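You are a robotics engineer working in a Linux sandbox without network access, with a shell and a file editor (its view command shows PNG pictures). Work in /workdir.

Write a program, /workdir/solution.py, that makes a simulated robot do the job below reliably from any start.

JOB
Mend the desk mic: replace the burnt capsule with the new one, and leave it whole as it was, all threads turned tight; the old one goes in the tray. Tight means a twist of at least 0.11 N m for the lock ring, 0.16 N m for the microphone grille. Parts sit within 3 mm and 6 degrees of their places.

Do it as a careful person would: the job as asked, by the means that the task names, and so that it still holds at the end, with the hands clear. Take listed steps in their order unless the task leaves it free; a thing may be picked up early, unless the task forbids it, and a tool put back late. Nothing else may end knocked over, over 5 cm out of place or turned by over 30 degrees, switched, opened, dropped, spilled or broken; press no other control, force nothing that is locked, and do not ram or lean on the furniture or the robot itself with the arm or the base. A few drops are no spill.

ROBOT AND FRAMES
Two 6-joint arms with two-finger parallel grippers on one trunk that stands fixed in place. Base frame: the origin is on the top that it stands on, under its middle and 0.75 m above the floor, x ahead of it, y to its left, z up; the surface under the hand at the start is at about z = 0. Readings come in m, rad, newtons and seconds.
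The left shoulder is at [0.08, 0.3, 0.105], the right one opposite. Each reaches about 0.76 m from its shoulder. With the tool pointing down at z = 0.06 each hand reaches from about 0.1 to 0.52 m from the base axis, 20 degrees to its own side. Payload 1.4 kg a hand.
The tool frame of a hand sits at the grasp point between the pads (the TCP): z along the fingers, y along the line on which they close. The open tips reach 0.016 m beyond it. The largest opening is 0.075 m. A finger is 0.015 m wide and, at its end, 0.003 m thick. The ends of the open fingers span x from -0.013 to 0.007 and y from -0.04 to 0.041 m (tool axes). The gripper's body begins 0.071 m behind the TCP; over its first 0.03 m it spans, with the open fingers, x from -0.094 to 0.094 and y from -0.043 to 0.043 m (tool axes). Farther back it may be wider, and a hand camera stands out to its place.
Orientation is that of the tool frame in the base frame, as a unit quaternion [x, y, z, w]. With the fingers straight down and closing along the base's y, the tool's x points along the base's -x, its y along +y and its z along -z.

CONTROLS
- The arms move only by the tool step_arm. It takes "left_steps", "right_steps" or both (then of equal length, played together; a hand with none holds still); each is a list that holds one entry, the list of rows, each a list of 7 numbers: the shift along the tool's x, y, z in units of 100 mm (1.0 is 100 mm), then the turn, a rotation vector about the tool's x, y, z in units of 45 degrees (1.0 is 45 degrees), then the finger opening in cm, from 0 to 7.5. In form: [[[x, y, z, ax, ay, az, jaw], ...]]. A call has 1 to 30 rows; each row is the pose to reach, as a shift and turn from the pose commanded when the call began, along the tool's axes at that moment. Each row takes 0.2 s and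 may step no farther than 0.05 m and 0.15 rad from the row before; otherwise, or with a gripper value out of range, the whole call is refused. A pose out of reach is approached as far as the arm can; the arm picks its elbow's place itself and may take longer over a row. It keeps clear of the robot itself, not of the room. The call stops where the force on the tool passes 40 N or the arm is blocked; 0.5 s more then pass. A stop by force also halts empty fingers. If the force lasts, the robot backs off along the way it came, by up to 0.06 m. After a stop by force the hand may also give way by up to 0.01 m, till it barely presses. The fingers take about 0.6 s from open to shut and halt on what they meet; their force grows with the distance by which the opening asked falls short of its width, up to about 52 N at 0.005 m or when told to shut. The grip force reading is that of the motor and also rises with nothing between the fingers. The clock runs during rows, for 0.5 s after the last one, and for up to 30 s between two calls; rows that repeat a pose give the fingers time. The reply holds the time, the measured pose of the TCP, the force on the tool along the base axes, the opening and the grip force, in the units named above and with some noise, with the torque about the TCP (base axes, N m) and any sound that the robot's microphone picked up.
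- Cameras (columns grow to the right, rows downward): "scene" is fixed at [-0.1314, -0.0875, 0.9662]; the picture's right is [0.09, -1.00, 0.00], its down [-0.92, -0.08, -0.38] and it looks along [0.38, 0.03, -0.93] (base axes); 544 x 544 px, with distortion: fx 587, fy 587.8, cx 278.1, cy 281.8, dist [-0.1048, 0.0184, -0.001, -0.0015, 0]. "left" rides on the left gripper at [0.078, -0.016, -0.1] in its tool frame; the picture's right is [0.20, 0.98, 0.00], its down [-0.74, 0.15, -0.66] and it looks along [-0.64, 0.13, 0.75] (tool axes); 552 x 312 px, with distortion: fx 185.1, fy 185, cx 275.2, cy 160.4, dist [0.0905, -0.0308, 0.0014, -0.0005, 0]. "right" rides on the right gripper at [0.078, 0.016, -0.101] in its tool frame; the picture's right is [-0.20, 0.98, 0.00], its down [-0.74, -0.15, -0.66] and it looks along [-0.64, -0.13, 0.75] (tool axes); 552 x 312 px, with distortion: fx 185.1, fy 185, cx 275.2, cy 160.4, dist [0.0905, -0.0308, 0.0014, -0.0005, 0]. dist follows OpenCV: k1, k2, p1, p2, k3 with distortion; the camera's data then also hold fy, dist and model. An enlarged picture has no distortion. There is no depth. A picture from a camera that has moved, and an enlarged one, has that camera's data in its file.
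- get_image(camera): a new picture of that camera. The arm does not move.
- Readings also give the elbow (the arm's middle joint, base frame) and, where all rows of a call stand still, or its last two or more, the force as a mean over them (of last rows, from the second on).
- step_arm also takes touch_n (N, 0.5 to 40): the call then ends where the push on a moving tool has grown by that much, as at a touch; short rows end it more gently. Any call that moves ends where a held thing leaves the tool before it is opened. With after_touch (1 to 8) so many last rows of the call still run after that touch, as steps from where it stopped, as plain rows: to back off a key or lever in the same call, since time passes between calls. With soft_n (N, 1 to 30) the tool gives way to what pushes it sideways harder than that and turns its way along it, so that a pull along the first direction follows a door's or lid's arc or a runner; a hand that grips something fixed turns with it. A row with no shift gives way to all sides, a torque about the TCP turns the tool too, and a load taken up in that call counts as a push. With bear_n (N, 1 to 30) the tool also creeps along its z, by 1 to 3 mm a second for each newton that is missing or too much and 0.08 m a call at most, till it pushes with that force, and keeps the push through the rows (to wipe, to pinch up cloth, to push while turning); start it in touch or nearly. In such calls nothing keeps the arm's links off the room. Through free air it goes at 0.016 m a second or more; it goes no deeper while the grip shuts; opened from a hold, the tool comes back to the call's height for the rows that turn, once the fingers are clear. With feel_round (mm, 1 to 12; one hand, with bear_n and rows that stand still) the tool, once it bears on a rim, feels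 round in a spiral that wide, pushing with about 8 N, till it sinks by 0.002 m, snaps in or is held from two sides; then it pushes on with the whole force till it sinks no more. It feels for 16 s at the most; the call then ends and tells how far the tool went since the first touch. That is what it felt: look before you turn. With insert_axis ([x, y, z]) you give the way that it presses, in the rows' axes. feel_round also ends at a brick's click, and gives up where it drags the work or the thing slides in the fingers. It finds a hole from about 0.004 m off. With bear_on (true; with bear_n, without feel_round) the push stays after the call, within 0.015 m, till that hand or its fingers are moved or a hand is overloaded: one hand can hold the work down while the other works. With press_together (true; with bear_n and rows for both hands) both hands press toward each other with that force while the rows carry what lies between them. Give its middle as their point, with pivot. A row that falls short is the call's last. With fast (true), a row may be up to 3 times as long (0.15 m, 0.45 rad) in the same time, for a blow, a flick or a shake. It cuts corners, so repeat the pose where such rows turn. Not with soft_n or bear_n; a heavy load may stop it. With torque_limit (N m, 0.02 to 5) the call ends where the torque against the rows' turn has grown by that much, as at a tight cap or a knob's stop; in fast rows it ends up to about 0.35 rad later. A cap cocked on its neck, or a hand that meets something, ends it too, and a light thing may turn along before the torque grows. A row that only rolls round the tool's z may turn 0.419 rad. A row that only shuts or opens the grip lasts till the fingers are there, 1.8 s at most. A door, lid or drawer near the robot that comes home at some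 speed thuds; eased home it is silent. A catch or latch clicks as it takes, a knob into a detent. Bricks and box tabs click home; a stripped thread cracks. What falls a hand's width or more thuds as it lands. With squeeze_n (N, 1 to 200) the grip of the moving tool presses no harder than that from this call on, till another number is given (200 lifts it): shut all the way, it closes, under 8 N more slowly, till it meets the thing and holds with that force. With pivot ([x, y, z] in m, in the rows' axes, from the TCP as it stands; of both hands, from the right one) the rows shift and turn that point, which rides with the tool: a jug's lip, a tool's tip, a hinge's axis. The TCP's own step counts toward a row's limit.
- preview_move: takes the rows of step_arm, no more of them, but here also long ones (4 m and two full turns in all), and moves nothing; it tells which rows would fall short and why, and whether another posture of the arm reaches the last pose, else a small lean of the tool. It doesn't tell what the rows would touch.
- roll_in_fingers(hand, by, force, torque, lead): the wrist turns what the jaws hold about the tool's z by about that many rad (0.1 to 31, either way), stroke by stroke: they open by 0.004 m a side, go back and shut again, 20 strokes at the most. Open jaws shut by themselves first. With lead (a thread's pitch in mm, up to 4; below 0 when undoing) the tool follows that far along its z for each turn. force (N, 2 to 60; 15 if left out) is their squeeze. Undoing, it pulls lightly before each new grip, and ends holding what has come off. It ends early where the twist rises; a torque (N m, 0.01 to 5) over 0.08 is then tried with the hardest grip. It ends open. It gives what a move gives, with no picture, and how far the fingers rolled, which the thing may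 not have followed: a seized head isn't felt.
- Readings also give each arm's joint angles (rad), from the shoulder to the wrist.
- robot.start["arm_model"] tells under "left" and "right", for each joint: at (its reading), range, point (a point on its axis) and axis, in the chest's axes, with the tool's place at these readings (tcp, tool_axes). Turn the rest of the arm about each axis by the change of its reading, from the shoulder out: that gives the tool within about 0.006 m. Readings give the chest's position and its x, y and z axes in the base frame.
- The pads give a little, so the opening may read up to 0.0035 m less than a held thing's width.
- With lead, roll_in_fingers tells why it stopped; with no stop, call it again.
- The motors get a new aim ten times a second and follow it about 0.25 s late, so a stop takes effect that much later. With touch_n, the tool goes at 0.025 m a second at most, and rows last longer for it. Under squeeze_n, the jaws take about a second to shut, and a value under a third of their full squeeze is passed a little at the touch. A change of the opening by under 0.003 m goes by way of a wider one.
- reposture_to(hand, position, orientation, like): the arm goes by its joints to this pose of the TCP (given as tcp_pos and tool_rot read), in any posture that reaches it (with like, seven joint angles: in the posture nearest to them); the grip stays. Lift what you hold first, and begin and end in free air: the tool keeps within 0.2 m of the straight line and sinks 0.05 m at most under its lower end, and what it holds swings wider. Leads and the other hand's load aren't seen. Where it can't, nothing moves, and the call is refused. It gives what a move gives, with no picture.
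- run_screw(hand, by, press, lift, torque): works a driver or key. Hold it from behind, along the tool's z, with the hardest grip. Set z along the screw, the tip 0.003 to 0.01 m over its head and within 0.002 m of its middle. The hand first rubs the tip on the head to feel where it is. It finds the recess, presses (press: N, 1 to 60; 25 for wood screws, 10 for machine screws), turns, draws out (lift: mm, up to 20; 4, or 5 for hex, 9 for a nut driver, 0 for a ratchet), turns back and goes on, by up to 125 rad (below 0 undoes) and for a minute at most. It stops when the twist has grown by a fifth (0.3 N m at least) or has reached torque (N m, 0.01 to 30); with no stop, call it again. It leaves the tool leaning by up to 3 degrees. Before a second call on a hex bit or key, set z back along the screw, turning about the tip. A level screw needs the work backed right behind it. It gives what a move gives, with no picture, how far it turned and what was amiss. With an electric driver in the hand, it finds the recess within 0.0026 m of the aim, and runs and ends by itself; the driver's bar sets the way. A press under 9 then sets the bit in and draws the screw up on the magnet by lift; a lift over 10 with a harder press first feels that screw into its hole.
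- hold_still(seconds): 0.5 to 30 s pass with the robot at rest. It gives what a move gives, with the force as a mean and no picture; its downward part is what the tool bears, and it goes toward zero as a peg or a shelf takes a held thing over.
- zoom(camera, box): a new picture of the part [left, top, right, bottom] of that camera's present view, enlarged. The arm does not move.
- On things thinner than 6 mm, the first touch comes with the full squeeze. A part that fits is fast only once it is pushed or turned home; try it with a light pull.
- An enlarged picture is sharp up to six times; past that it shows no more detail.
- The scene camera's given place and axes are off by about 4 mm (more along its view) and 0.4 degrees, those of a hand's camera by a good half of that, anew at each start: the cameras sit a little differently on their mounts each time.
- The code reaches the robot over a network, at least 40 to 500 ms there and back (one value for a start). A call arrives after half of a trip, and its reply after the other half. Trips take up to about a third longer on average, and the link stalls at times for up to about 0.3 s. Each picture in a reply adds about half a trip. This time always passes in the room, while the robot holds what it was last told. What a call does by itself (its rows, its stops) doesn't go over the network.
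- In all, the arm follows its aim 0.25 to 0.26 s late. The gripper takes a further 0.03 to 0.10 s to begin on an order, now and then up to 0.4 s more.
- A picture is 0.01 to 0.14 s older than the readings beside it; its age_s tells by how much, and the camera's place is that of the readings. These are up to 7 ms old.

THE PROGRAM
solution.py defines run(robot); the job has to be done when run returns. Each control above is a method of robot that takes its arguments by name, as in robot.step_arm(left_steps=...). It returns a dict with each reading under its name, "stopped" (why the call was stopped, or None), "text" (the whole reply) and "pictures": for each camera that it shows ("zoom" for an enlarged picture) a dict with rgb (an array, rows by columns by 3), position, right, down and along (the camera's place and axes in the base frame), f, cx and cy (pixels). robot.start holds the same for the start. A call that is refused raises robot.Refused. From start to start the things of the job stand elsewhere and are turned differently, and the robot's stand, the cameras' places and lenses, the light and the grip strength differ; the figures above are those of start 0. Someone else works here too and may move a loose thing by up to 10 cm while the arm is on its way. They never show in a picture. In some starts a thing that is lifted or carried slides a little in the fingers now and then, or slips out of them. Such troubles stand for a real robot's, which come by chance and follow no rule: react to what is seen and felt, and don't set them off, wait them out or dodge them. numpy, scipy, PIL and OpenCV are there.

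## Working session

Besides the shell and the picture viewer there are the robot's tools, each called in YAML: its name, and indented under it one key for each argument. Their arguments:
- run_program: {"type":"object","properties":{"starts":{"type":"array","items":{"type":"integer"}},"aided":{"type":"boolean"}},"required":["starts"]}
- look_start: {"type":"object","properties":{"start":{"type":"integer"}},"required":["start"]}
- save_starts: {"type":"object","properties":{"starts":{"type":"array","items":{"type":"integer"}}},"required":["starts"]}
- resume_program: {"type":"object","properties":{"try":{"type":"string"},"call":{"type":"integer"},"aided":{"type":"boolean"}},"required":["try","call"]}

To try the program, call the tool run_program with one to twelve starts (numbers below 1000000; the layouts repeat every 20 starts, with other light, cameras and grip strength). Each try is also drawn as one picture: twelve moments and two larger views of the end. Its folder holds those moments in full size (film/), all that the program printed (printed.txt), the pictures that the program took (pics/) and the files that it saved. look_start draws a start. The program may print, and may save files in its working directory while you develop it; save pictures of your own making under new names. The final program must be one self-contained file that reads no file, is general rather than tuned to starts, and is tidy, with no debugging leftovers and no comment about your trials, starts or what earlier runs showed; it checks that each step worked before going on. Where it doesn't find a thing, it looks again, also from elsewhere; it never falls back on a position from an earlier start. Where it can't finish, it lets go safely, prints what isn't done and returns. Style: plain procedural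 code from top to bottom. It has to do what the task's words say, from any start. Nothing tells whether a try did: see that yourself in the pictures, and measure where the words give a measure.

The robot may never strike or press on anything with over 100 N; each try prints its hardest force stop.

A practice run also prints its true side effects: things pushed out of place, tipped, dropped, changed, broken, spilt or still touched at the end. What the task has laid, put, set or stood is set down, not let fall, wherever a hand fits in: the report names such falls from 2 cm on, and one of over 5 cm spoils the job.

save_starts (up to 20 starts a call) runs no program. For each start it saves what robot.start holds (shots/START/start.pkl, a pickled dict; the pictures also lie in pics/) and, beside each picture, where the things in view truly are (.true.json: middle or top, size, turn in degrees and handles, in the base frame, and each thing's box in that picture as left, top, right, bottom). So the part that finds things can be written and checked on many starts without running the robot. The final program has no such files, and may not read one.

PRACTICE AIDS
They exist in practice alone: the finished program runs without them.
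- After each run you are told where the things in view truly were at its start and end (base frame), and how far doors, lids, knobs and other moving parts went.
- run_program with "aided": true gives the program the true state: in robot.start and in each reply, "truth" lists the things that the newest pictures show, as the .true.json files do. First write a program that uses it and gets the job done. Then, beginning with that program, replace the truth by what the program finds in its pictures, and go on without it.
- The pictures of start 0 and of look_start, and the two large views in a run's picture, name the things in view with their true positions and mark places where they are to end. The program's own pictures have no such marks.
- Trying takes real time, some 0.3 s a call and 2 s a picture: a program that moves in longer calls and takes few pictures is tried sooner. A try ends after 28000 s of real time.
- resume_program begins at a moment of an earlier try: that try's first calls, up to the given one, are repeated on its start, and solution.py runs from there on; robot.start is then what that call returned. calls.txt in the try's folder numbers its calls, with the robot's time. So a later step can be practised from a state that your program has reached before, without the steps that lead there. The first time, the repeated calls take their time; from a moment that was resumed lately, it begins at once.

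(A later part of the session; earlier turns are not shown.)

View /workdir/dev/sc0.png

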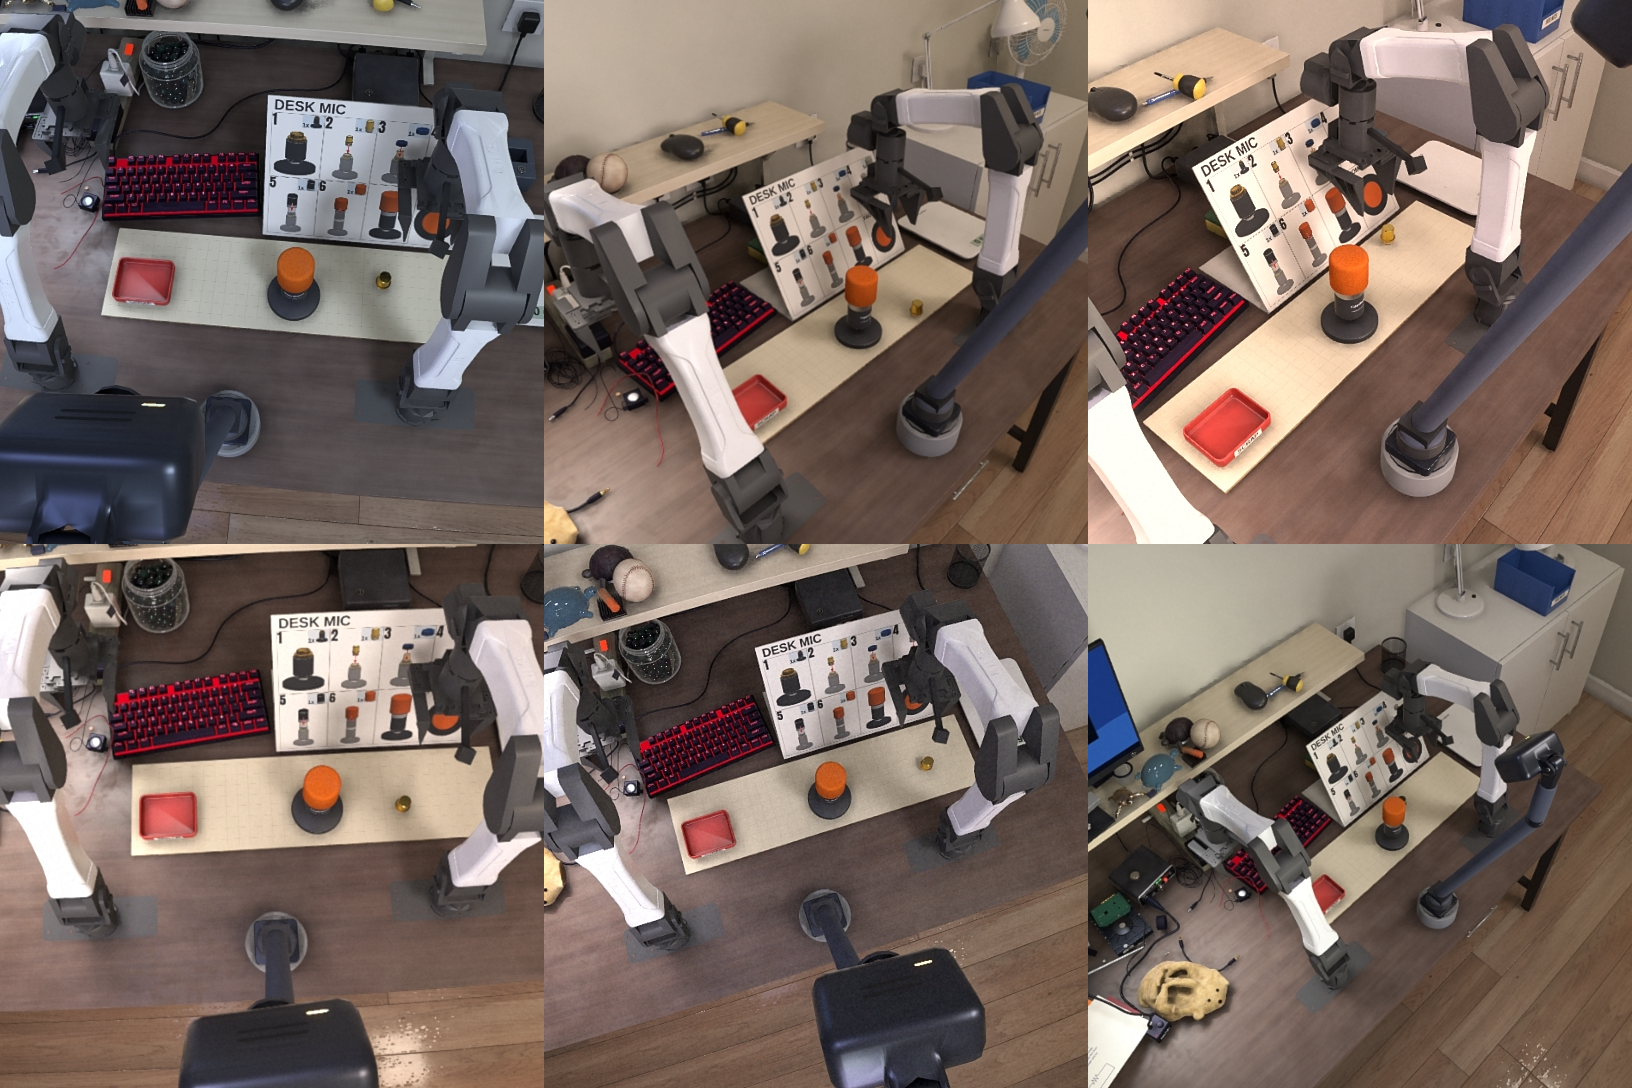

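View /workdir/dev/sc6.png

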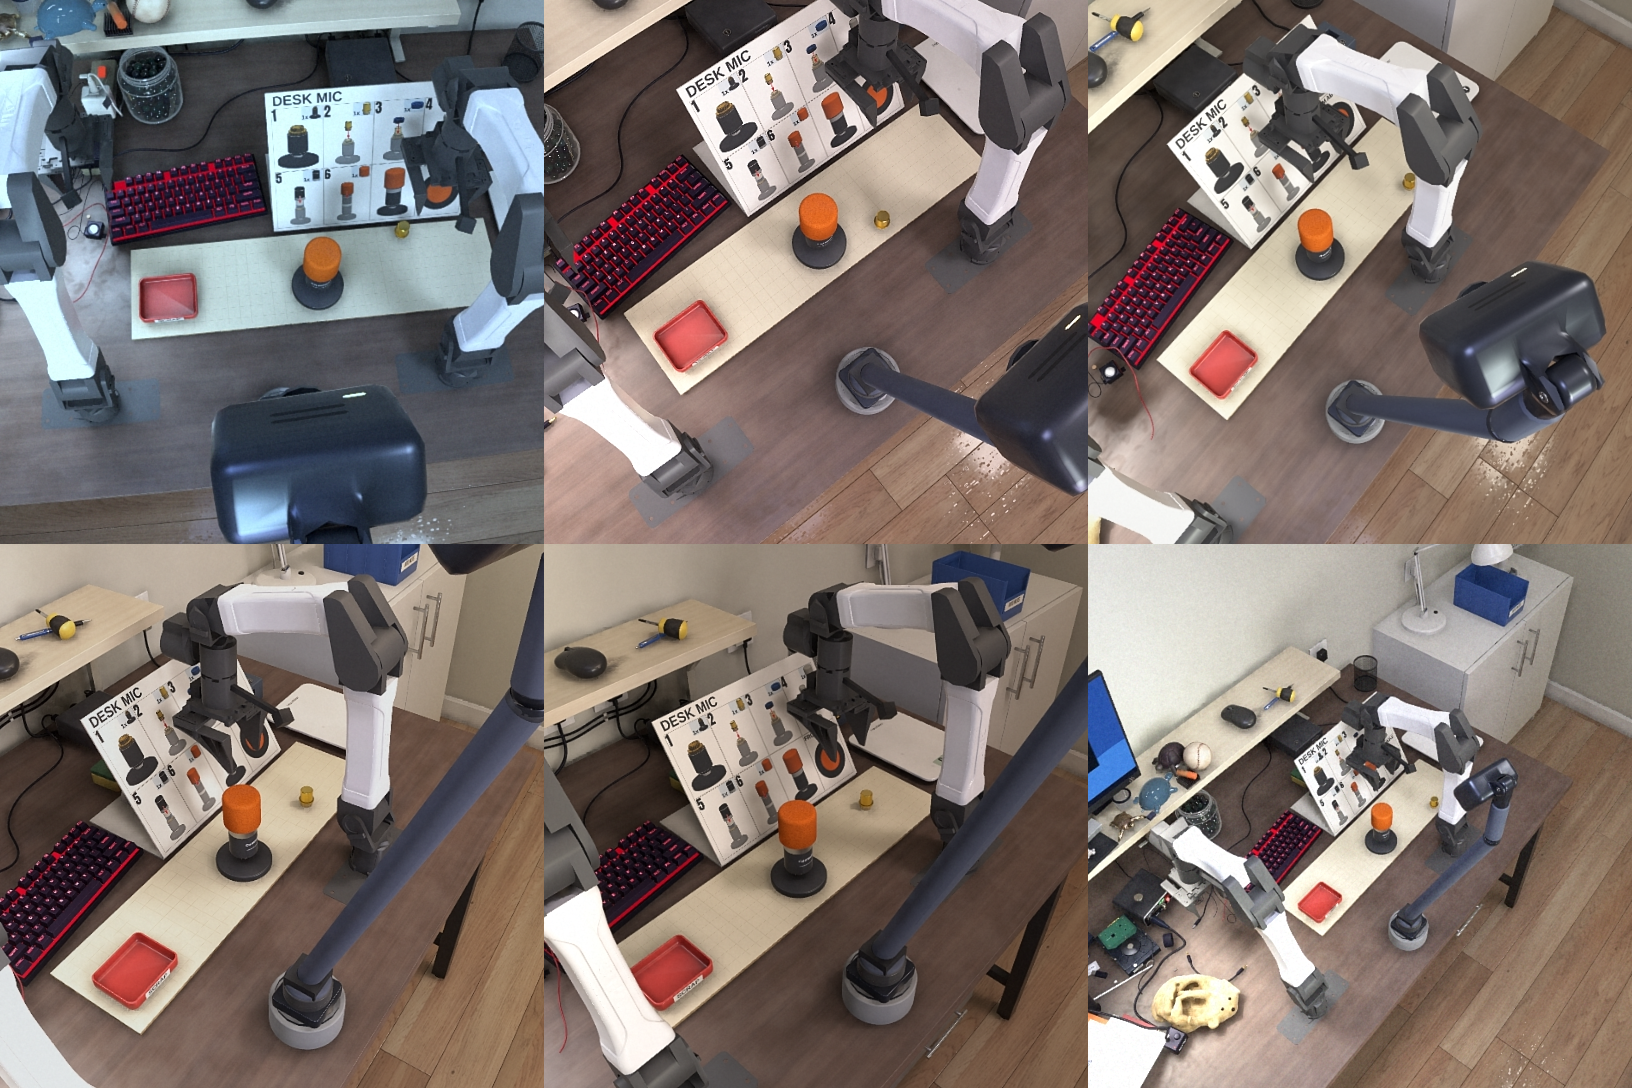

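View /workdir/dev/sc12.png

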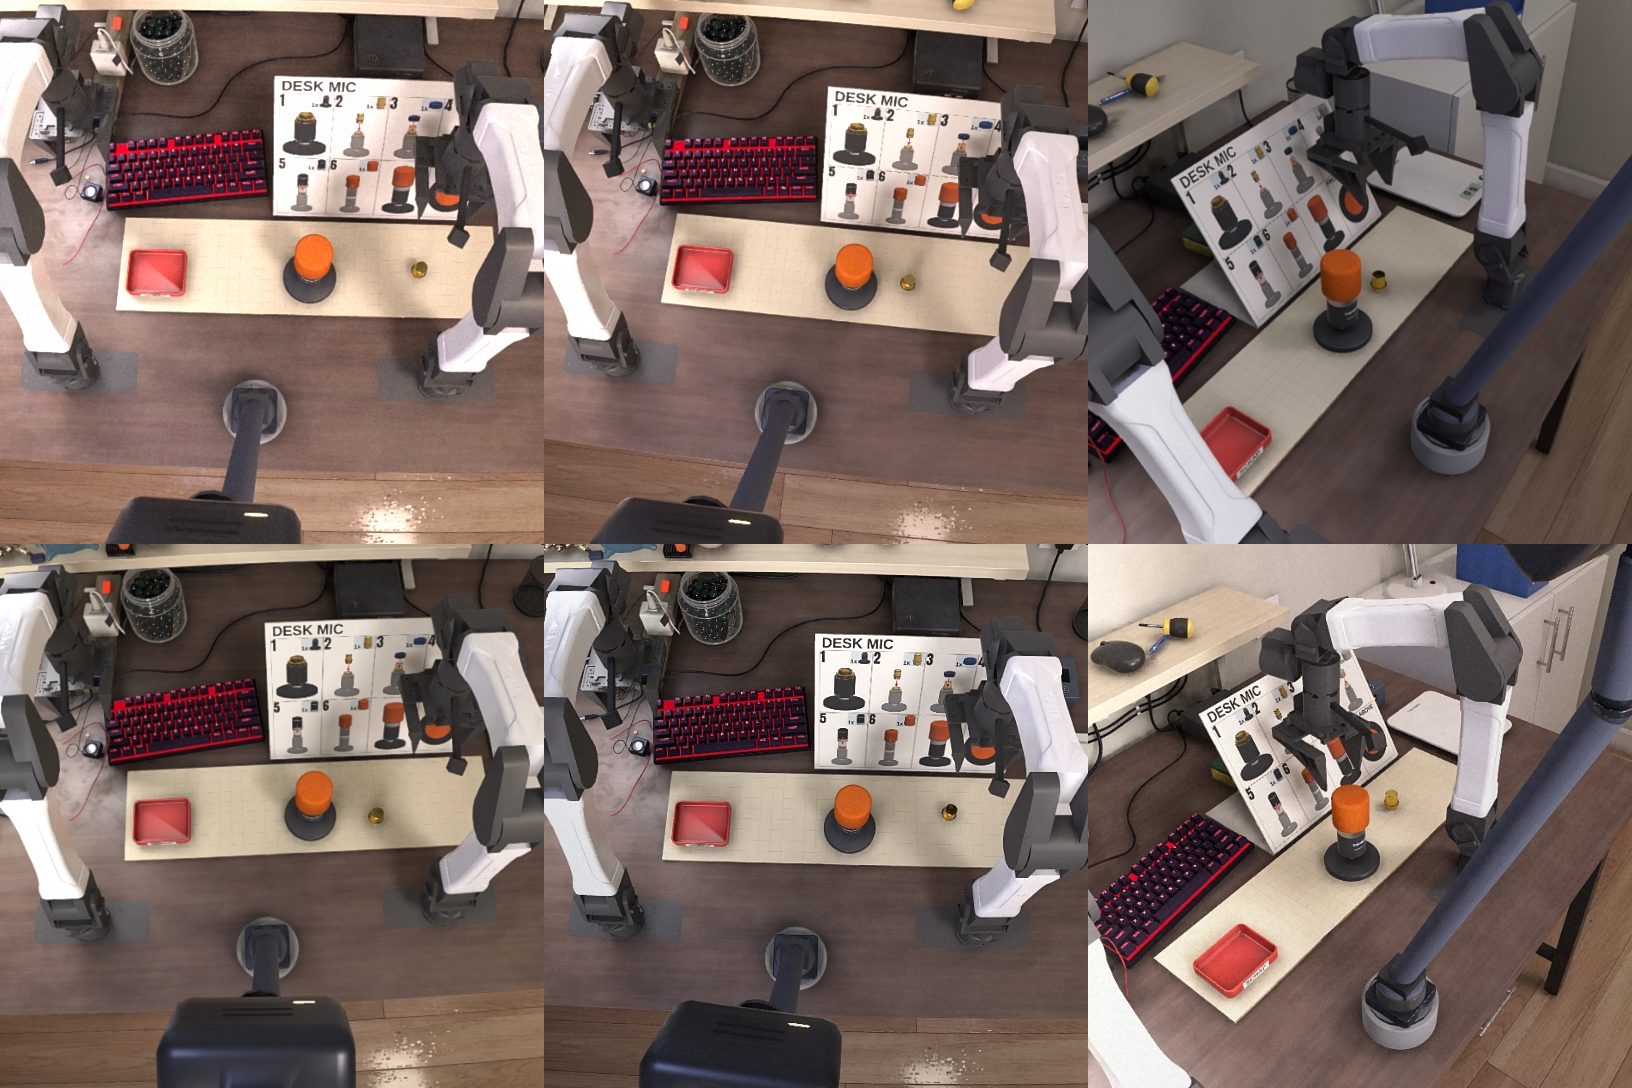

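```bash
cd /workdir; python3 -c "
import json,pickle
for i in range(20):
    t=json.load(open(f'shots/{i}/pics/000_scene.true.json'))
    s=pickle.load(open(f'shots/{i}/start.pkl','rb'))
    print(i,s['left_tcp_pos'],s['right_tcp_pos'],s['pictures']['scene']['position'],s['chest position'])
    for th in t['things']:
        if 'key' in th['name']: continue
        print('   ',{k:v for k,v in th.items() if k in('name','centre','top','size','foot_top_z','yaw')})
"
```

```text
0 [0.3987, 0.2943, 0.1197] [0.3091, -0.295, 0.1234] [-0.1314 -0.0875  0.9662] [-0.0001, 0.0001, 0.1049]
    {'name': 'capsule', 'centre': [0.267, -0.239, 0.023], 'size': [0.027, 0.027, 0.034], 'yaw': 43.0, 'foot_top_z': [0.006, 0.04]}
    {'name': 'foam windscreen', 'centre': [0.231, -0.085, 0.123], 'size': [0.058, 0.058, 0.053], 'yaw': -90.0, 'foot_top_z': [0.096, 0.149]}
    {'name': 'scrap tray', 'top': [0.231, 0.177, 0.01], 'size': [0.094, 0.074], 'yaw': -90.0}
    {'name': 'small speaker', 'centre': [0.383, 0.312, 0.008], 'size': [0.044, 0.031, 0.016], 'yaw': -104.0, 'foot_top_z': [0.0, 0.016]}
    {'name': 'red wire', 'centre': [0.363, 0.312, 0.012]}
1 [0.399, 0.2941, 0.1207] [0.3077, -0.2952, 0.1254] [-0.2536  0.4986  0.7256] [-0.0001, 0.0001, 0.1049]
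    {'name': 'capsule', 'centre': [0.184, -0.205, 0.023], 'size': [0.027, 0.027, 0.034], 'yaw': 120.0, 'foot_top_z': [0.006, 0.04]}
    {'name': 'foam windscreen', 'centre': [0.231, -0.085, 0.123], 'size': [0.058, 0.058, 0.053], 'yaw': -90.0, 'foot_top_z': [0.096, 0.149]}
    {'name': 'microphone grille', 'centre': [0.231, -0.085, 0.111], 'size': [0.045, 0.045, 0.062], 'yaw': -90.0, 'foot_top_z': [0.08, 0.142]}
    {'name': 'scrap tray', 'top': [0.231, 0.177, 0.01], 'size': [0.094, 0.074], 'yaw': -90.0}
    {'name': 'small speaker', 'centre': [0.383, 0.312, 0.008], 'size': [0.044, 0.031, 0.016], 'yaw': -104.0, 'foot_top_z': [0.0, 0.016]}
    {'name': 'red wire', 'centre': [0.363, 0.312, 0.012]}
2 [0.3975, 0.2943, 0.1279] [0.3063, -0.2954, 0.1262] [-0.232   0.4115  0.7911] [-0.0, 0.0001, 0.105]
    {'name': 'capsule', 'centre': [0.303, -0.329, 0.023], 'size': [0.027, 0.027, 0.034], 'yaw': 112.0, 'foot_top_z': [0.006, 0.04]}
    {'name': 'foam windscreen', 'centre': [0.231, -0.135, 0.123], 'size': [0.058, 0.058, 0.053], 'yaw': -90.0, 'foot_top_z': [0.096, 0.149]}
    {'name': 'microphone grille', 'centre': [0.231, -0.135, 0.111], 'size': [0.045, 0.045, 0.062], 'yaw': -90.0, 'foot_top_z': [0.08, 0.142]}
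    {'name': 'scrap tray', 'top': [0.231, 0.127, 0.01], 'size': [0.094, 0.074], 'yaw': -90.0}
    {'name': 'red wire', 'centre': [0.363, 0.262, 0.012]}
    {'name': 'small speaker', 'centre': [0.383, 0.262, 0.008], 'size': [0.044, 0.031, 0.016], 'yaw': -104.0, 'foot_top_z': [0.0, 0.016]}
    {'name': 'wooden plug', 'centre': [0.415, 0.275, 0.003], 'size': [0.008, 0.008, 0.005], 'yaw': -90.0, 'foot_top_z': [0.0, 0.005]}
    {'name': 'speaker lead', 'centre': [0.425, 0.285, 0.002]}
    {'name': 'desk mic leaflet', 'centre': [0.433, -0.247, 0.115], 'size': [0.355, 0.173, 0.231], 'yaw': -90.0, 'foot_top_z': [0.0, 0.231]}
3 [0.3985, 0.2944, 0.1127] [0.3081, -0.2956, 0.1256] [-7.750e-02 -8.000e-04  9.925e-01] [0.0001, -0.0002, 0.105]
    {'name': 'capsule', 'centre': [0.227, -0.236, 0.023], 'size': [0.027, 0.027, 0.034], 'yaw': 67.0, 'foot_top_z': [0.006, 0.04]}
    {'name': 'foam windscreen', 'centre': [0.231, -0.085, 0.123], 'size': [0.058, 0.058, 0.053], 'yaw': -90.0, 'foot_top_z': [0.096, 0.149]}
    {'name': 'scrap tray', 'top': [0.231, 0.177, 0.01], 'size': [0.094, 0.074], 'yaw': -90.0}
    {'name': 'small speaker', 'centre': [0.383, 0.312, 0.008], 'size': [0.044, 0.031, 0.016], 'yaw': -104.0, 'foot_top_z': [0.0, 0.016]}
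    {'name': 'red wire', 'centre': [0.363, 0.312, 0.012]}
4 [0.3983, 0.2942, 0.1088] [0.3013, -0.2965, 0.1274] [-0.0584  0.0332  0.9971] [0.0, -0.0001, 0.1052]
    {'name': 'capsule', 'centre': [0.237, -0.306, 0.023], 'size': [0.027, 0.027, 0.034], 'yaw': 14.0, 'foot_top_z': [0.006, 0.04]}
    {'name': 'foam windscreen', 'centre': [0.231, -0.085, 0.123], 'size': [0.058, 0.058, 0.053], 'yaw': -90.0, 'foot_top_z': [0.096, 0.149]}
    {'name': 'scrap tray', 'top': [0.231, 0.177, 0.01], 'size': [0.094, 0.074], 'yaw': -90.0}
    {'name': 'small speaker', 'centre': [0.383, 0.312, 0.008], 'size': [0.044, 0.031, 0.016], 'yaw': -104.0, 'foot_top_z': [0.0, 0.016]}
    {'name': 'red wire', 'centre': [0.363, 0.312, 0.012]}
5 [0.3967, 0.2946, 0.1202] [0.3082, -0.296, 0.1253] [-0.4148  0.6979  1.4799] [-0.0001, -0.0, 0.1051]
    {'name': 'capsule', 'centre': [0.283, -0.18, 0.023], 'size': [0.027, 0.027, 0.034], 'yaw': -137.0, 'foot_top_z': [0.006, 0.04]}
    {'name': 'foam windscreen', 'centre': [0.231, -0.085, 0.123], 'size': [0.058, 0.058, 0.053], 'yaw': -90.0, 'foot_top_z': [0.096, 0.149]}
    {'name': 'microphone grille', 'centre': [0.231, -0.085, 0.111], 'size': [0.045, 0.045, 0.062], 'yaw': -90.0, 'foot_top_z': [0.08, 0.142]}
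    {'name': 'scrap tray', 'top': [0.231, 0.177, 0.01], 'size': [0.094, 0.074], 'yaw': -90.0}
    {'name': 'red wire', 'centre': [0.363, 0.312, 0.012]}
    {'name': 'small speaker', 'centre': [0.383, 0.312, 0.008], 'size': [0.044, 0.031, 0.016], 'yaw': -104.0, 'foot_top_z': [0.0, 0.016]}
6 [0.3978, 0.2941, 0.1272] [0.3052, -0.2961, 0.1271] [-0.1389  0.0213  0.9661] [-0.0002, 0.0, 0.1049]
    {'name': 'capsule', 'centre': [0.317, -0.251, 0.023], 'size': [0.027, 0.027, 0.034], 'yaw': 105.0, 'foot_top_z': [0.006, 0.04]}
    {'name': 'foam windscreen', 'centre': [0.231, -0.085, 0.123], 'size': [0.058, 0.058, 0.053], 'yaw': -90.0, 'foot_top_z': [0.096, 0.149]}
    {'name': 'scrap tray', 'top': [0.231, 0.177, 0.01], 'size': [0.094, 0.074], 'yaw': -90.0}
    {'name': 'red wire', 'centre': [0.363, 0.312, 0.012]}
    {'name': 'small speaker', 'centre': [0.383, 0.312, 0.008], 'size': [0.044, 0.031, 0.016], 'yaw': -104.0, 'foot_top_z': [0.0, 0.016]}
7 [0.3989, 0.295, 0.1209] [0.3071, -0.2953, 0.1257] [-0.0724  0.1318  0.9939] [-0.0, -0.0001, 0.1049]
    {'name': 'capsule', 'centre': [0.194, -0.191, 0.023], 'size': [0.027, 0.027, 0.034], 'yaw': -75.0, 'foot_top_z': [0.006, 0.04]}
    {'name': 'foam windscreen', 'centre': [0.231, -0.085, 0.123], 'size': [0.058, 0.058, 0.053], 'yaw': -90.0, 'foot_top_z': [0.096, 0.149]}
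    {'name': 'scrap tray', 'top': [0.231, 0.177, 0.01], 'size': [0.094, 0.074], 'yaw': -90.0}
    {'name': 'small speaker', 'centre': [0.383, 0.312, 0.008], 'size': [0.044, 0.031, 0.016], 'yaw': -104.0, 'foot_top_z': [0.0, 0.016]}
    {'name': 'red wire', 'centre': [0.363, 0.312, 0.012]}
8 [0.3984, 0.2946, 0.1256] [0.3013, -0.2963, 0.1287] [-0.1133  0.1244  1.0173] [0.0001, 0.0001, 0.105]
    {'name': 'capsule', 'centre': [0.192, -0.413, 0.023], 'size': [0.027, 0.027, 0.034], 'yaw': -21.0, 'foot_top_z': [0.006, 0.04]}
    {'name': 'foam windscreen', 'centre': [0.231, -0.185, 0.123], 'size': [0.058, 0.058, 0.053], 'yaw': -90.0, 'foot_top_z': [0.096, 0.149]}
    {'name': 'microphone grille', 'centre': [0.231, -0.185, 0.111], 'size': [0.045, 0.045, 0.062], 'yaw': -90.0, 'foot_top_z': [0.08, 0.142]}
    {'name': 'scrap tray', 'top': [0.231, 0.077, 0.01], 'size': [0.094, 0.074], 'yaw': -90.0}
    {'name': 'barrel plug', 'centre': [0.447, 0.322, 0.005], 'size': [0.034, 0.009, 0.009], 'yaw': -80.0, 'foot_top_z': [0.0, 0.009]}
    {'name': 'desk mic leaflet', 'centre': [0.433, -0.297, 0.115], 'size': [0.355, 0.173, 0.231], 'yaw': -90.0, 'foot_top_z': [0.0, 0.231]}
    {'name': 'speaker lead', 'centre': [0.425, 0.235, 0.002]}
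    {'name': 'wooden plug', 'centre': [0.415, 0.225, 0.003], 'size': [0.008, 0.008, 0.005], 'yaw': -90.0, 'foot_top_z': [0.0, 0.005]}
    {'name': 'small speaker', 'centre': [0.383, 0.212, 0.008], 'size': [0.044, 0.031, 0.016], 'yaw': -104.0, 'foot_top_z': [0.0, 0.016]}
    {'name': 'red wire', 'centre': [0.363, 0.212, 0.012]}
    {'name': 'adapter cord', 'centre': [0.475, 0.253, 0.01]}
    {'name': 'desk mic', 'centre': [0.231, -0.185, 0.051], 'size': [0.092, 0.092, 0.09], 'yaw': -90.0, 'foot_top_z': [0.006, 0.096]}
9 [0.3971, 0.2948, 0.1211] [0.3063, -0.2955, 0.1261] [-0.2321  0.4228  0.8005] [0.0001, -0.0003, 0.105]
    {'name': 'capsule', 'centre': [0.22, -0.362, 0.023], 'size': [0.027, 0.027, 0.034], 'yaw': -75.0, 'foot_top_z': [0.006, 0.04]}
    {'name': 'foam windscreen', 'centre': [0.231, -0.185, 0.123], 'size': [0.058, 0.058, 0.053], 'yaw': -90.0, 'foot_top_z': [0.096, 0.149]}
    {'name': 'microphone grille', 'centre': [0.231, -0.185, 0.111], 'size': [0.045, 0.045, 0.062], 'yaw': -90.0, 'foot_top_z': [0.08, 0.142]}
    {'name': 'scrap tray', 'top': [0.231, 0.077, 0.01], 'size': [0.094, 0.074], 'yaw': -90.0}
    {'name': 'barrel plug', 'centre': [0.447, 0.322, 0.005], 'size': [0.034, 0.009, 0.009], 'yaw': -80.0, 'foot_top_z': [0.0, 0.009]}
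    {'name': 'desk mic leaflet', 'centre': [0.433, -0.297, 0.115], 'size': [0.355, 0.173, 0.231], 'yaw': -90.0, 'foot_top_z': [0.0, 0.231]}
    {'name': 'speaker lead', 'centre': [0.425, 0.235, 0.002]}
    {'name': 'wooden plug', 'centre': [0.415, 0.225, 0.003], 'size': [0.008, 0.008, 0.005], 'yaw': -90.0, 'foot_top_z': [0.0, 0.005]}
    {'name': 'small speaker', 'centre': [0.383, 0.212, 0.008], 'size': [0.044, 0.031, 0.016], 'yaw': -104.0, 'foot_top_z': [0.0, 0.016]}
    {'name': 'red wire', 'centre': [0.363, 0.212, 0.012]}
    {'name': 'adapter cord', 'centre': [0.475, 0.253, 0.01]}
    {'name': 'desk mic', 'centre': [0.231, -0.185, 0.051], 'size': [0.092, 0.092, 0.09], 'yaw': -90.0, 'foot_top_z': [0.006, 0.096]}
    {'name': 'jack plug', 'centre': [0.39, 0.403, 0.005], 'size': [0.036, 0.009, 0.009], 'yaw': -25.0, 'foot_top_z': [0.0, 0.009]}
10 [0.3969, 0.295, 0.1212] [0.3067, -0.2963, 0.1258] [-0.2741  0.423   0.7395] [-0.0, -0.0001, 0.1052]
    {'name': 'capsule', 'centre': [0.264, -0.3, 0.023], 'size': [0.027, 0.027, 0.034], 'yaw': 45.0, 'foot_top_z': [0.006, 0.04]}
    {'name': 'foam windscreen', 'centre': [0.231, -0.085, 0.123], 'size': [0.058, 0.058, 0.053], 'yaw': -90.0, 'foot_top_z': [0.096, 0.149]}
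    {'name': 'microphone grille', 'centre': [0.231, -0.085, 0.111], 'size': [0.045, 0.045, 0.062], 'yaw': -90.0, 'foot_top_z': [0.08, 0.142]}
    {'name': 'scrap tray', 'top': [0.231, 0.177, 0.01], 'size': [0.094, 0.074], 'yaw': -90.0}
    {'name': 'red wire', 'centre': [0.363, 0.312, 0.012]}
    {'name': 'small speaker', 'centre': [0.383, 0.312, 0.008], 'size': [0.044, 0.031, 0.016], 'yaw': -104.0, 'foot_top_z': [0.0, 0.016]}
11 [0.3951, 0.2952, 0.1228] [0.3058, -0.2951, 0.1276] [-0.4297  0.7031  1.5148] [0.0001, -0.0002, 0.1049]
    {'name': 'capsule', 'centre': [0.189, -0.385, 0.023], 'size': [0.027, 0.027, 0.034], 'yaw': -135.0, 'foot_top_z': [0.006, 0.04]}
    {'name': 'foam windscreen', 'centre': [0.231, -0.185, 0.123], 'size': [0.058, 0.058, 0.053], 'yaw': -90.0, 'foot_top_z': [0.096, 0.149]}
    {'name': 'microphone grille', 'centre': [0.231, -0.185, 0.111], 'size': [0.045, 0.045, 0.062], 'yaw': -90.0, 'foot_top_z': [0.08, 0.142]}
    {'name': 'scrap tray', 'top': [0.231, 0.077, 0.01], 'size': [0.094, 0.074], 'yaw': -90.0}
    {'name': 'desk mic leaflet', 'centre': [0.433, -0.297, 0.115], 'size': [0.355, 0.173, 0.231], 'yaw': -90.0, 'foot_top_z': [0.0, 0.231]}
    {'name': 'barrel plug', 'centre': [0.447, 0.322, 0.005], 'size': [0.034, 0.009, 0.009], 'yaw': -80.0, 'foot_top_z': [0.0, 0.009]}
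    {'name': 'speaker lead', 'centre': [0.425, 0.235, 0.002]}
    {'name': 'wooden plug', 'centre': [0.415, 0.225, 0.003], 'size': [0.008, 0.008, 0.005], 'yaw': -90.0, 'foot_top_z': [0.0, 0.005]}
    {'name': 'small speaker', 'centre': [0.383, 0.212, 0.008], 'size': [0.044, 0.031, 0.016], 'yaw': -104.0, 'foot_top_z': [0.0, 0.016]}
    {'name': 'red wire', 'centre': [0.363, 0.212, 0.012]}
    {'name': 'adapter cord', 'centre': [0.475, 0.253, 0.01]}
    {'name': 'desk mic', 'centre': [0.231, -0.185, 0.051], 'size': [0.092, 0.092, 0.09], 'yaw': -90.0, 'foot_top_z': [0.006, 0.096]}
    {'name': 'jack plug', 'centre': [0.39, 0.403, 0.005], 'size': [0.036, 0.009, 0.009], 'yaw': -25.0, 'foot_top_z': [0.0, 0.009]}
12 [0.3962, 0.2953, 0.12] [0.3072, -0.2949, 0.1255] [-0.0626 -0.0376  0.9964] [-0.0001, -0.0001, 0.1051]
    {'name': 'capsule', 'centre': [0.245, -0.273, 0.023], 'size': [0.027, 0.027, 0.034], 'yaw': -97.0, 'foot_top_z': [0.006, 0.04]}
    {'name': 'foam windscreen', 'centre': [0.231, -0.085, 0.123], 'size': [0.058, 0.058, 0.053], 'yaw': -90.0, 'foot_top_z': [0.096, 0.149]}
    {'name': 'scrap tray', 'top': [0.231, 0.177, 0.01], 'size': [0.094, 0.074], 'yaw': -90.0}
    {'name': 'red wire', 'centre': [0.363, 0.312, 0.012]}
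    {'name': 'small speaker', 'centre': [0.383, 0.312, 0.008], 'size': [0.044, 0.031, 0.016], 'yaw': -104.0, 'foot_top_z': [0.0, 0.016]}
13 [0.3976, 0.2949, 0.1209] [0.3071, -0.2949, 0.1254] [-0.0502 -0.0671  0.9981] [0.0001, 0.0001, 0.105]
    {'name': 'capsule', 'centre': [0.241, -0.183, 0.023], 'size': [0.027, 0.027, 0.034], 'yaw': -54.0, 'foot_top_z': [0.006, 0.04]}
    {'name': 'foam windscreen', 'centre': [0.231, -0.085, 0.123], 'size': [0.058, 0.058, 0.053], 'yaw': -90.0, 'foot_top_z': [0.096, 0.149]}
    {'name': 'scrap tray', 'top': [0.231, 0.177, 0.01], 'size': [0.094, 0.074], 'yaw': -90.0}
    {'name': 'red wire', 'centre': [0.363, 0.312, 0.012]}
    {'name': 'small speaker', 'centre': [0.383, 0.312, 0.008], 'size': [0.044, 0.031, 0.016], 'yaw': -104.0, 'foot_top_z': [0.0, 0.016]}
14 [0.3991, 0.2948, 0.1209] [0.3074, -0.2951, 0.1258] [-0.1959  0.4839  0.7457] [0.0001, -0.0001, 0.105]
    {'name': 'capsule', 'centre': [0.237, -0.195, 0.023], 'size': [0.027, 0.027, 0.034], 'yaw': 53.0, 'foot_top_z': [0.006, 0.04]}
    {'name': 'foam windscreen', 'centre': [0.231, -0.085, 0.123], 'size': [0.058, 0.058, 0.053], 'yaw': -90.0, 'foot_top_z': [0.096, 0.149]}
    {'name': 'microphone grille', 'centre': [0.231, -0.085, 0.111], 'size': [0.045, 0.045, 0.062], 'yaw': -90.0, 'foot_top_z': [0.08, 0.142]}
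    {'name': 'scrap tray', 'top': [0.231, 0.177, 0.01], 'size': [0.094, 0.074], 'yaw': -90.0}
    {'name': 'small speaker', 'centre': [0.383, 0.312, 0.008], 'size': [0.044, 0.031, 0.016], 'yaw': -104.0, 'foot_top_z': [0.0, 0.016]}
    {'name': 'red wire', 'centre': [0.363, 0.312, 0.012]}
15 [0.3994, 0.295, 0.1117] [0.3067, -0.2954, 0.1255] [-0.1029 -0.0145  0.9867] [-0.0, 0.0, 0.105]
    {'name': 'capsule', 'centre': [0.221, -0.2, 0.023], 'size': [0.027, 0.027, 0.034], 'yaw': -64.0, 'foot_top_z': [0.006, 0.04]}
    {'name': 'foam windscreen', 'centre': [0.231, -0.085, 0.123], 'size': [0.058, 0.058, 0.053], 'yaw': -90.0, 'foot_top_z': [0.096, 0.149]}
    {'name': 'scrap tray', 'top': [0.231, 0.177, 0.01], 'size': [0.094, 0.074], 'yaw': -90.0}
    {'name': 'small speaker', 'centre': [0.383, 0.312, 0.008], 'size': [0.044, 0.031, 0.016], 'yaw': -104.0, 'foot_top_z': [0.0, 0.016]}
    {'name': 'red wire', 'centre': [0.363, 0.312, 0.012]}
16 [0.3995, 0.2946, 0.1206] [0.3078, -0.2958, 0.1258] [-0.0893 -0.046   0.9854] [-0.0001, 0.0, 0.1048]
    {'name': 'capsule', 'centre': [0.26, -0.262, 0.023], 'size': [0.027, 0.027, 0.034], 'yaw': -17.0, 'foot_top_z': [0.006, 0.04]}
    {'name': 'foam windscreen', 'centre': [0.231, -0.085, 0.123], 'size': [0.058, 0.058, 0.053], 'yaw': -90.0, 'foot_top_z': [0.096, 0.149]}
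    {'name': 'scrap tray', 'top': [0.231, 0.177, 0.01], 'size': [0.094, 0.074], 'yaw': -90.0}
    {'name': 'small speaker', 'centre': [0.383, 0.312, 0.008], 'size': [0.044, 0.031, 0.016], 'yaw': -104.0, 'foot_top_z': [0.0, 0.016]}
    {'name': 'red wire', 'centre': [0.363, 0.312, 0.012]}
17 [0.3964, 0.2945, 0.1235] [0.2953, -0.2434, 0.1284] [-0.2636  0.4048  0.7849] [-0.0, 0.0, 0.1052]
    {'name': 'capsule', 'centre': [0.261, -0.335, 0.023], 'size': [0.027, 0.027, 0.034], 'yaw': -91.0, 'foot_top_z': [0.006, 0.04]}
    {'name': 'foam windscreen', 'centre': [0.231, -0.185, 0.123], 'size': [0.058, 0.058, 0.053], 'yaw': -90.0, 'foot_top_z': [0.096, 0.149]}
    {'name': 'microphone grille', 'centre': [0.231, -0.185, 0.111], 'size': [0.045, 0.045, 0.062], 'yaw': -90.0, 'foot_top_z': [0.08, 0.142]}
    {'name': 'scrap tray', 'top': [0.231, 0.077, 0.01], 'size': [0.094, 0.074], 'yaw': -90.0}
    {'name': 'desk mic', 'centre': [0.231, -0.185, 0.051], 'size': [0.092, 0.092, 0.09], 'yaw': -90.0, 'foot_top_z': [0.006, 0.096]}
    {'name': 'barrel plug', 'centre': [0.447, 0.322, 0.005], 'size': [0.034, 0.009, 0.009], 'yaw': -80.0, 'foot_top_z': [0.0, 0.009]}
    {'name': 'speaker lead', 'centre': [0.425, 0.235, 0.002]}
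    {'name': 'wooden plug', 'centre': [0.415, 0.225, 0.003], 'size': [0.008, 0.008, 0.005], 'yaw': -90.0, 'foot_top_z': [0.0, 0.005]}
    {'name': 'small speaker', 'centre': [0.383, 0.212, 0.008], 'size': [0.044, 0.031, 0.016], 'yaw': -104.0, 'foot_top_z': [0.0, 0.016]}
    {'name': 'red wire', 'centre': [0.363, 0.212, 0.012]}
    {'name': 'cream project board', 'centre': [0.251, -0.185, 0.003], 'size': [0.66, 0.17, 0.006], 'yaw': -90.0, 'foot_top_z': [0.0, 0.006]}
    {'name': 'adapter cord', 'centre': [0.475, 0.253, 0.01]}
    {'name': 'desk mic leaflet', 'centre': [0.433, -0.297, 0.115], 'size': [0.355, 0.173, 0.231], 'yaw': -90.0, 'foot_top_z': [0.0, 0.231]}
18 [0.3997, 0.2943, 0.1116] [0.3064, -0.2954, 0.1254] [-0.2948  0.8757  0.8118] [-0.0, -0.0, 0.1049]
    {'name': 'capsule', 'centre': [0.278, -0.308, 0.023], 'size': [0.027, 0.027, 0.034], 'yaw': 120.0, 'foot_top_z': [0.006, 0.04]}
    {'name': 'foam windscreen', 'centre': [0.231, -0.085, 0.123], 'size': [0.058, 0.058, 0.053], 'yaw': -90.0, 'foot_top_z': [0.096, 0.149]}
    {'name': 'microphone grille', 'centre': [0.231, -0.085, 0.111], 'size': [0.045, 0.045, 0.062], 'yaw': -90.0, 'foot_top_z': [0.08, 0.142]}
    {'name': 'small speaker', 'centre': [0.383, 0.312, 0.008], 'size': [0.044, 0.031, 0.016], 'yaw': -104.0, 'foot_top_z': [0.0, 0.016]}
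    {'name': 'red wire', 'centre': [0.363, 0.312, 0.012]}
19 [0.3982, 0.2943, 0.1258] [0.3064, -0.2947, 0.1253] [-0.095   0.1378  0.997 ] [-0.0, 0.0, 0.105]
    {'name': 'capsule', 'centre': [0.203, -0.218, 0.023], 'size': [0.027, 0.027, 0.034], 'yaw': 103.0, 'foot_top_z': [0.006, 0.04]}
    {'name': 'foam windscreen', 'centre': [0.231, -0.135, 0.123], 'size': [0.058, 0.058, 0.053], 'yaw': -90.0, 'foot_top_z': [0.096, 0.149]}
    {'name': 'microphone grille', 'centre': [0.231, -0.135, 0.111], 'size': [0.045, 0.045, 0.062], 'yaw': -90.0, 'foot_top_z': [0.08, 0.142]}
    {'name': 'scrap tray', 'top': [0.231, 0.127, 0.01], 'size': [0.094, 0.074], 'yaw': -90.0}
    {'name': 'small speaker', 'centre': [0.383, 0.262, 0.008], 'size': [0.044, 0.031, 0.016], 'yaw': -104.0, 'foot_top_z': [0.0, 0.016]}
    {'name': 'red wire', 'centre': [0.363, 0.262, 0.012]}
    {'name': 'wooden plug', 'centre': [0.415, 0.275, 0.003], 'size': [0.008, 0.008, 0.005], 'yaw': -90.0, 'foot_top_z': [0.0, 0.005]}
    {'name': 'speaker lead', 'centre': [0.425, 0.285, 0.002]}
    {'name': 'desk mic leaflet', 'centre': [0.433, -0.247, 0.115], 'size': [0.355, 0.173, 0.231], 'yaw': -90.0, 'foot_top_z': [0.0, 0.231]}
```

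```bash
cd /workdir; cat > solution.py <<'EOF'
import numpy as np
from PIL import Image
def run(robot):
    print(robot.start.keys())
    print(robot.start.get('truth'))
    rows=[[0.1*i/2,-0.3*i,-0.05*i,0,0,0,7.5] for i in range(1,7)]
    r=robot.step_arm(right_steps=[rows])
    print(r['text'], r.keys(), r['pictures'].keys())
    for n,b in enumerate([[150,40,400,290],[170,60,290,180],[250,40,370,160],[190,140,310,260],[270,110,390,230],[210,210,310,350],[290,220,330,260]]):
        r=robot.zoom(camera='scene',box=b)
        p=r['pictures']['zoom']
        print(r['text'],{k:(v if k!='rgb' else v.shape) for k,v in p.items()})
EOF
```

```text
(no output)
```

run_program:
  starts: [14]
  aided: true

```text
start 14: the program ran to its end; ended at 3 s after 8 calls; force stops 0; side effects: none; picture: runs/002_start14/film.png
truly, at the start (base frame, m): capsule middle [0.237, -0.195, 0.023], turned 53.0 degrees; foam windscreen middle [0.231, -0.085, 0.123], turned -90.0 degrees; microphone grille middle [0.231, -0.085, 0.111], turned -90.0 degrees; scrap tray top [0.231, 0.177, 0.01], turned -90.0 degrees; caps lock key middle [0.403, 0.265, 0.026], slid to -0.0 (shut 0.0, open 0.004); tab key middle [0.421, 0.27, 0.027], slid to -0.0 (shut 0.0, open 0.004); left shift key middle [0.385, 0.258, 0.026], slid to -0.0 (shut 0.0, open 0.004); tilde key middle [0.44, 0.277, 0.028], slid to -0.0 (shut 0.0, open 0.004); left control key middle [0.365, 0.265, 0.025], slid to -0.0 (shut 0.0, open 0.004); q key middle [0.424, 0.246, 0.027], slid to -0.0 (shut 0.0, open 0.004); one key middle [0.442, 0.258, 0.028], slid to -0.0 (shut 0.0, open 0.004); a key middle [0.406, 0.239, 0.026], slid to -0.0 (shut 0.0, open 0.004); escape key middle [0.463, 0.28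, 0.029], slid to -0.0 (shut 0.0, open 0.004); system key middle [0.367, 0.241, 0.025], slid to -0.0 (shut 0.0, open 0.004); small speaker middle [0.383, 0.312, 0.008], turned -104.0 degrees; red wire middle [0.363, 0.312, 0.012]
truly, at the end (base frame, m): capsule middle [0.237, -0.195, 0.023], turned 53.0 degrees; foam windscreen middle [0.231, -0.085, 0.123], turned -90.0 degrees; microphone grille middle [0.231, -0.085, 0.111], turned -90.0 degrees; scrap tray top [0.231, 0.177, 0.01], turned -90.0 degrees; caps lock key middle [0.403, 0.265, 0.026], slid to -0.0 (shut 0.0, open 0.004); tab key middle [0.421, 0.27, 0.027], slid to -0.0 (shut 0.0, open 0.004); left shift key middle [0.385, 0.258, 0.026], slid to -0.0 (shut 0.0, open 0.004); tilde key middle [0.44, 0.277, 0.028], slid to -0.0 (shut 0.0, open 0.004); left control key middle [0.365, 0.265, 0.025], slid to -0.0 (shut 0.0, open 0.004); q key middle [0.424, 0.246, 0.027], slid to -0.0 (shut 0.0, open 0.004); one key middle [0.442, 0.258, 0.028], slid to -0.0 (shut 0.0, open 0.004); a key middle [0.406, 0.239, 0.026], slid to -0.0 (shut 0.0, open 0.004); escape key middle [0.463, 0.28, 0.029], slid to -0.0 (shut 0.0, open 0.004); system key middle [0.367, 0.241, 0.025], slid to -0.0 (shut 0.0, open 0.004); small speaker middle [0.383, 0.312, 0.008], turned -104.0 degrees; red wire middle [0.363, 0.312, 0.012]
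truly, parts that move: caps lock key slides from 0 (shut) to 4 (open) mm: -0 at the start, -0 to -0 on the way, -0 at the end; tab key slides from 0 (shut) to 4 (open) mm: -0 at the start, -0 to -0 on the way, -0 at the end; left shift key slides from 0 (shut) to 4 (open) mm: -0 at the start, -0 to -0 on the way, -0 at the end; tilde key slides from 0 (shut) to 4 (open) mm: -0 at the start, -0 to -0 on the way, -0 at the end; left control key slides from 0 (shut) to 4 (open) mm: -0 at the start, -0 to -0 on the way, -0 at the end; q key slides from 0 (shut) to 4 (open) mm: -0 at the start, -0 to -0 on the way, -0 at the end; one key slides from 0 (shut) to 4 (open) mm: -0 at the start, -0 to -0 on the way, -0 at the end; a key slides from 0 (shut) to 4 (open) mm: -0 at the start, -0 to -0 on the way, -0 at the end
t_force', 'left_torque', 'left_width', 'left_grip_force', 'left_joint angles', 'left_elbow', 'right_tcp_pos', 'right_tool_rot', 'right_wrist_force', 'right_torque', 'right_width', 'right_grip_force', 'right_joint angles', 'right_elbow', "right joints allow a turn about the tool's z of", 'chest position', 'chest axes', 'truth', 'pictures']) dict_keys([])
2.14 times; it has an f, cx and cy of its own {'position': array([-0.1959,  0.4839,  0.7457]), 'right': array([-0.8281, -0.5606,  0.    ]), 'down': array([-0.3737,  0.5519, -0.7455]), 'along': array([ 0.4179, -0.6173, -0.6665]), 'f': 1418.9, 'cx': 278.1, 'cy': 525.9, 'age_s': 0.054, 'rgb': (544, 544, 3)}
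4.44 times; it has an f, cx and cy of its own {'position': array([-0.1959,  0.4839,  0.7457]), 'right': array([-0.8281, -0.5606,  0.    ]), 'down': array([-0.3737,  0.5519, -0.7455]), 'along': array([ 0.4179, -0.6173, -0.6665]), 'f': 2945.1, 'cx': 488.0, 'cy': 996.4, 'age_s': 0.088, 'rgb': (544, 544, 3)}
4.41 times; it has an f, cx and cy of its own {'position': array([-0.1959,  0.4839,  0.7457]), 'right': array([-0.8281, -0.5606,  0.    ]), 'down': array([-0.3737,  0.5519, -0.7455]), 'along': array([ 0.4179, -0.6173, -0.6665]), 'f': 2926.6, 'cx': 128.1, 'cy': 1082.2, 'age_s': 0.075, 'rgb': (544, 544, 3)}
4.51 times; it has an f, cx and cy of its own {'position': array([-0.1959,  0.4839,  0.7457]), 'right': array([-0.8281, -0.5606,  0.    ]), 'down': array([-0.3737,  0.5519, -0.7455]), 'along': array([ 0.4179, -0.6173, -0.6665]), 'f': 2989.2, 'cx': 399.1, 'cy': 641.8, 'age_s': 0.062, 'rgb': (544, 544, 3)}
4.48 times; it has an f, cx and cy of its own {'position': array([-0.1959,  0.4839,  0.7457]), 'right': array([-0.8281, -0.5606,  0.    ]), 'down': array([-0.3737,  0.5519, -0.7455]), 'along': array([ 0.4179, -0.6173, -0.6665]), 'f': 2968.1, 'cx': 36.8, 'cy': 775.3, 'age_s': 0.096, 'rgb': (544, 544, 3)}
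3.88 times; it has an f, cx and cy of its own {'position': array([-0.1959,  0.4839,  0.7457]), 'right': array([-0.8281, -0.5606,  0.    ]), 'down': array([-0.3737,  0.5519, -0.7455]), 'along': array([ 0.4179, -0.6173, -0.6665]), 'f': 2575.0, 'cx': 342.3, 'cy': 278.7, 'age_s': 0.063, 'rgb': (544, 544, 3)}
13.56 times; it has an f, cx and cy of its own {'position': array([-0.1959,  0.4839,  0.7457]), 'right': array([-0.8281, -0.5606,  0.    ]), 'down': array([-0.3737,  0.5519, -0.7455]), 'along': array([ 0.4179, -0.6173, -0.6665]), 'f': 8993.1, 'cx': -161.5, 'cy': 838.6, 'age_s': 0.096, 'rgb': (544, 544, 3)}
```

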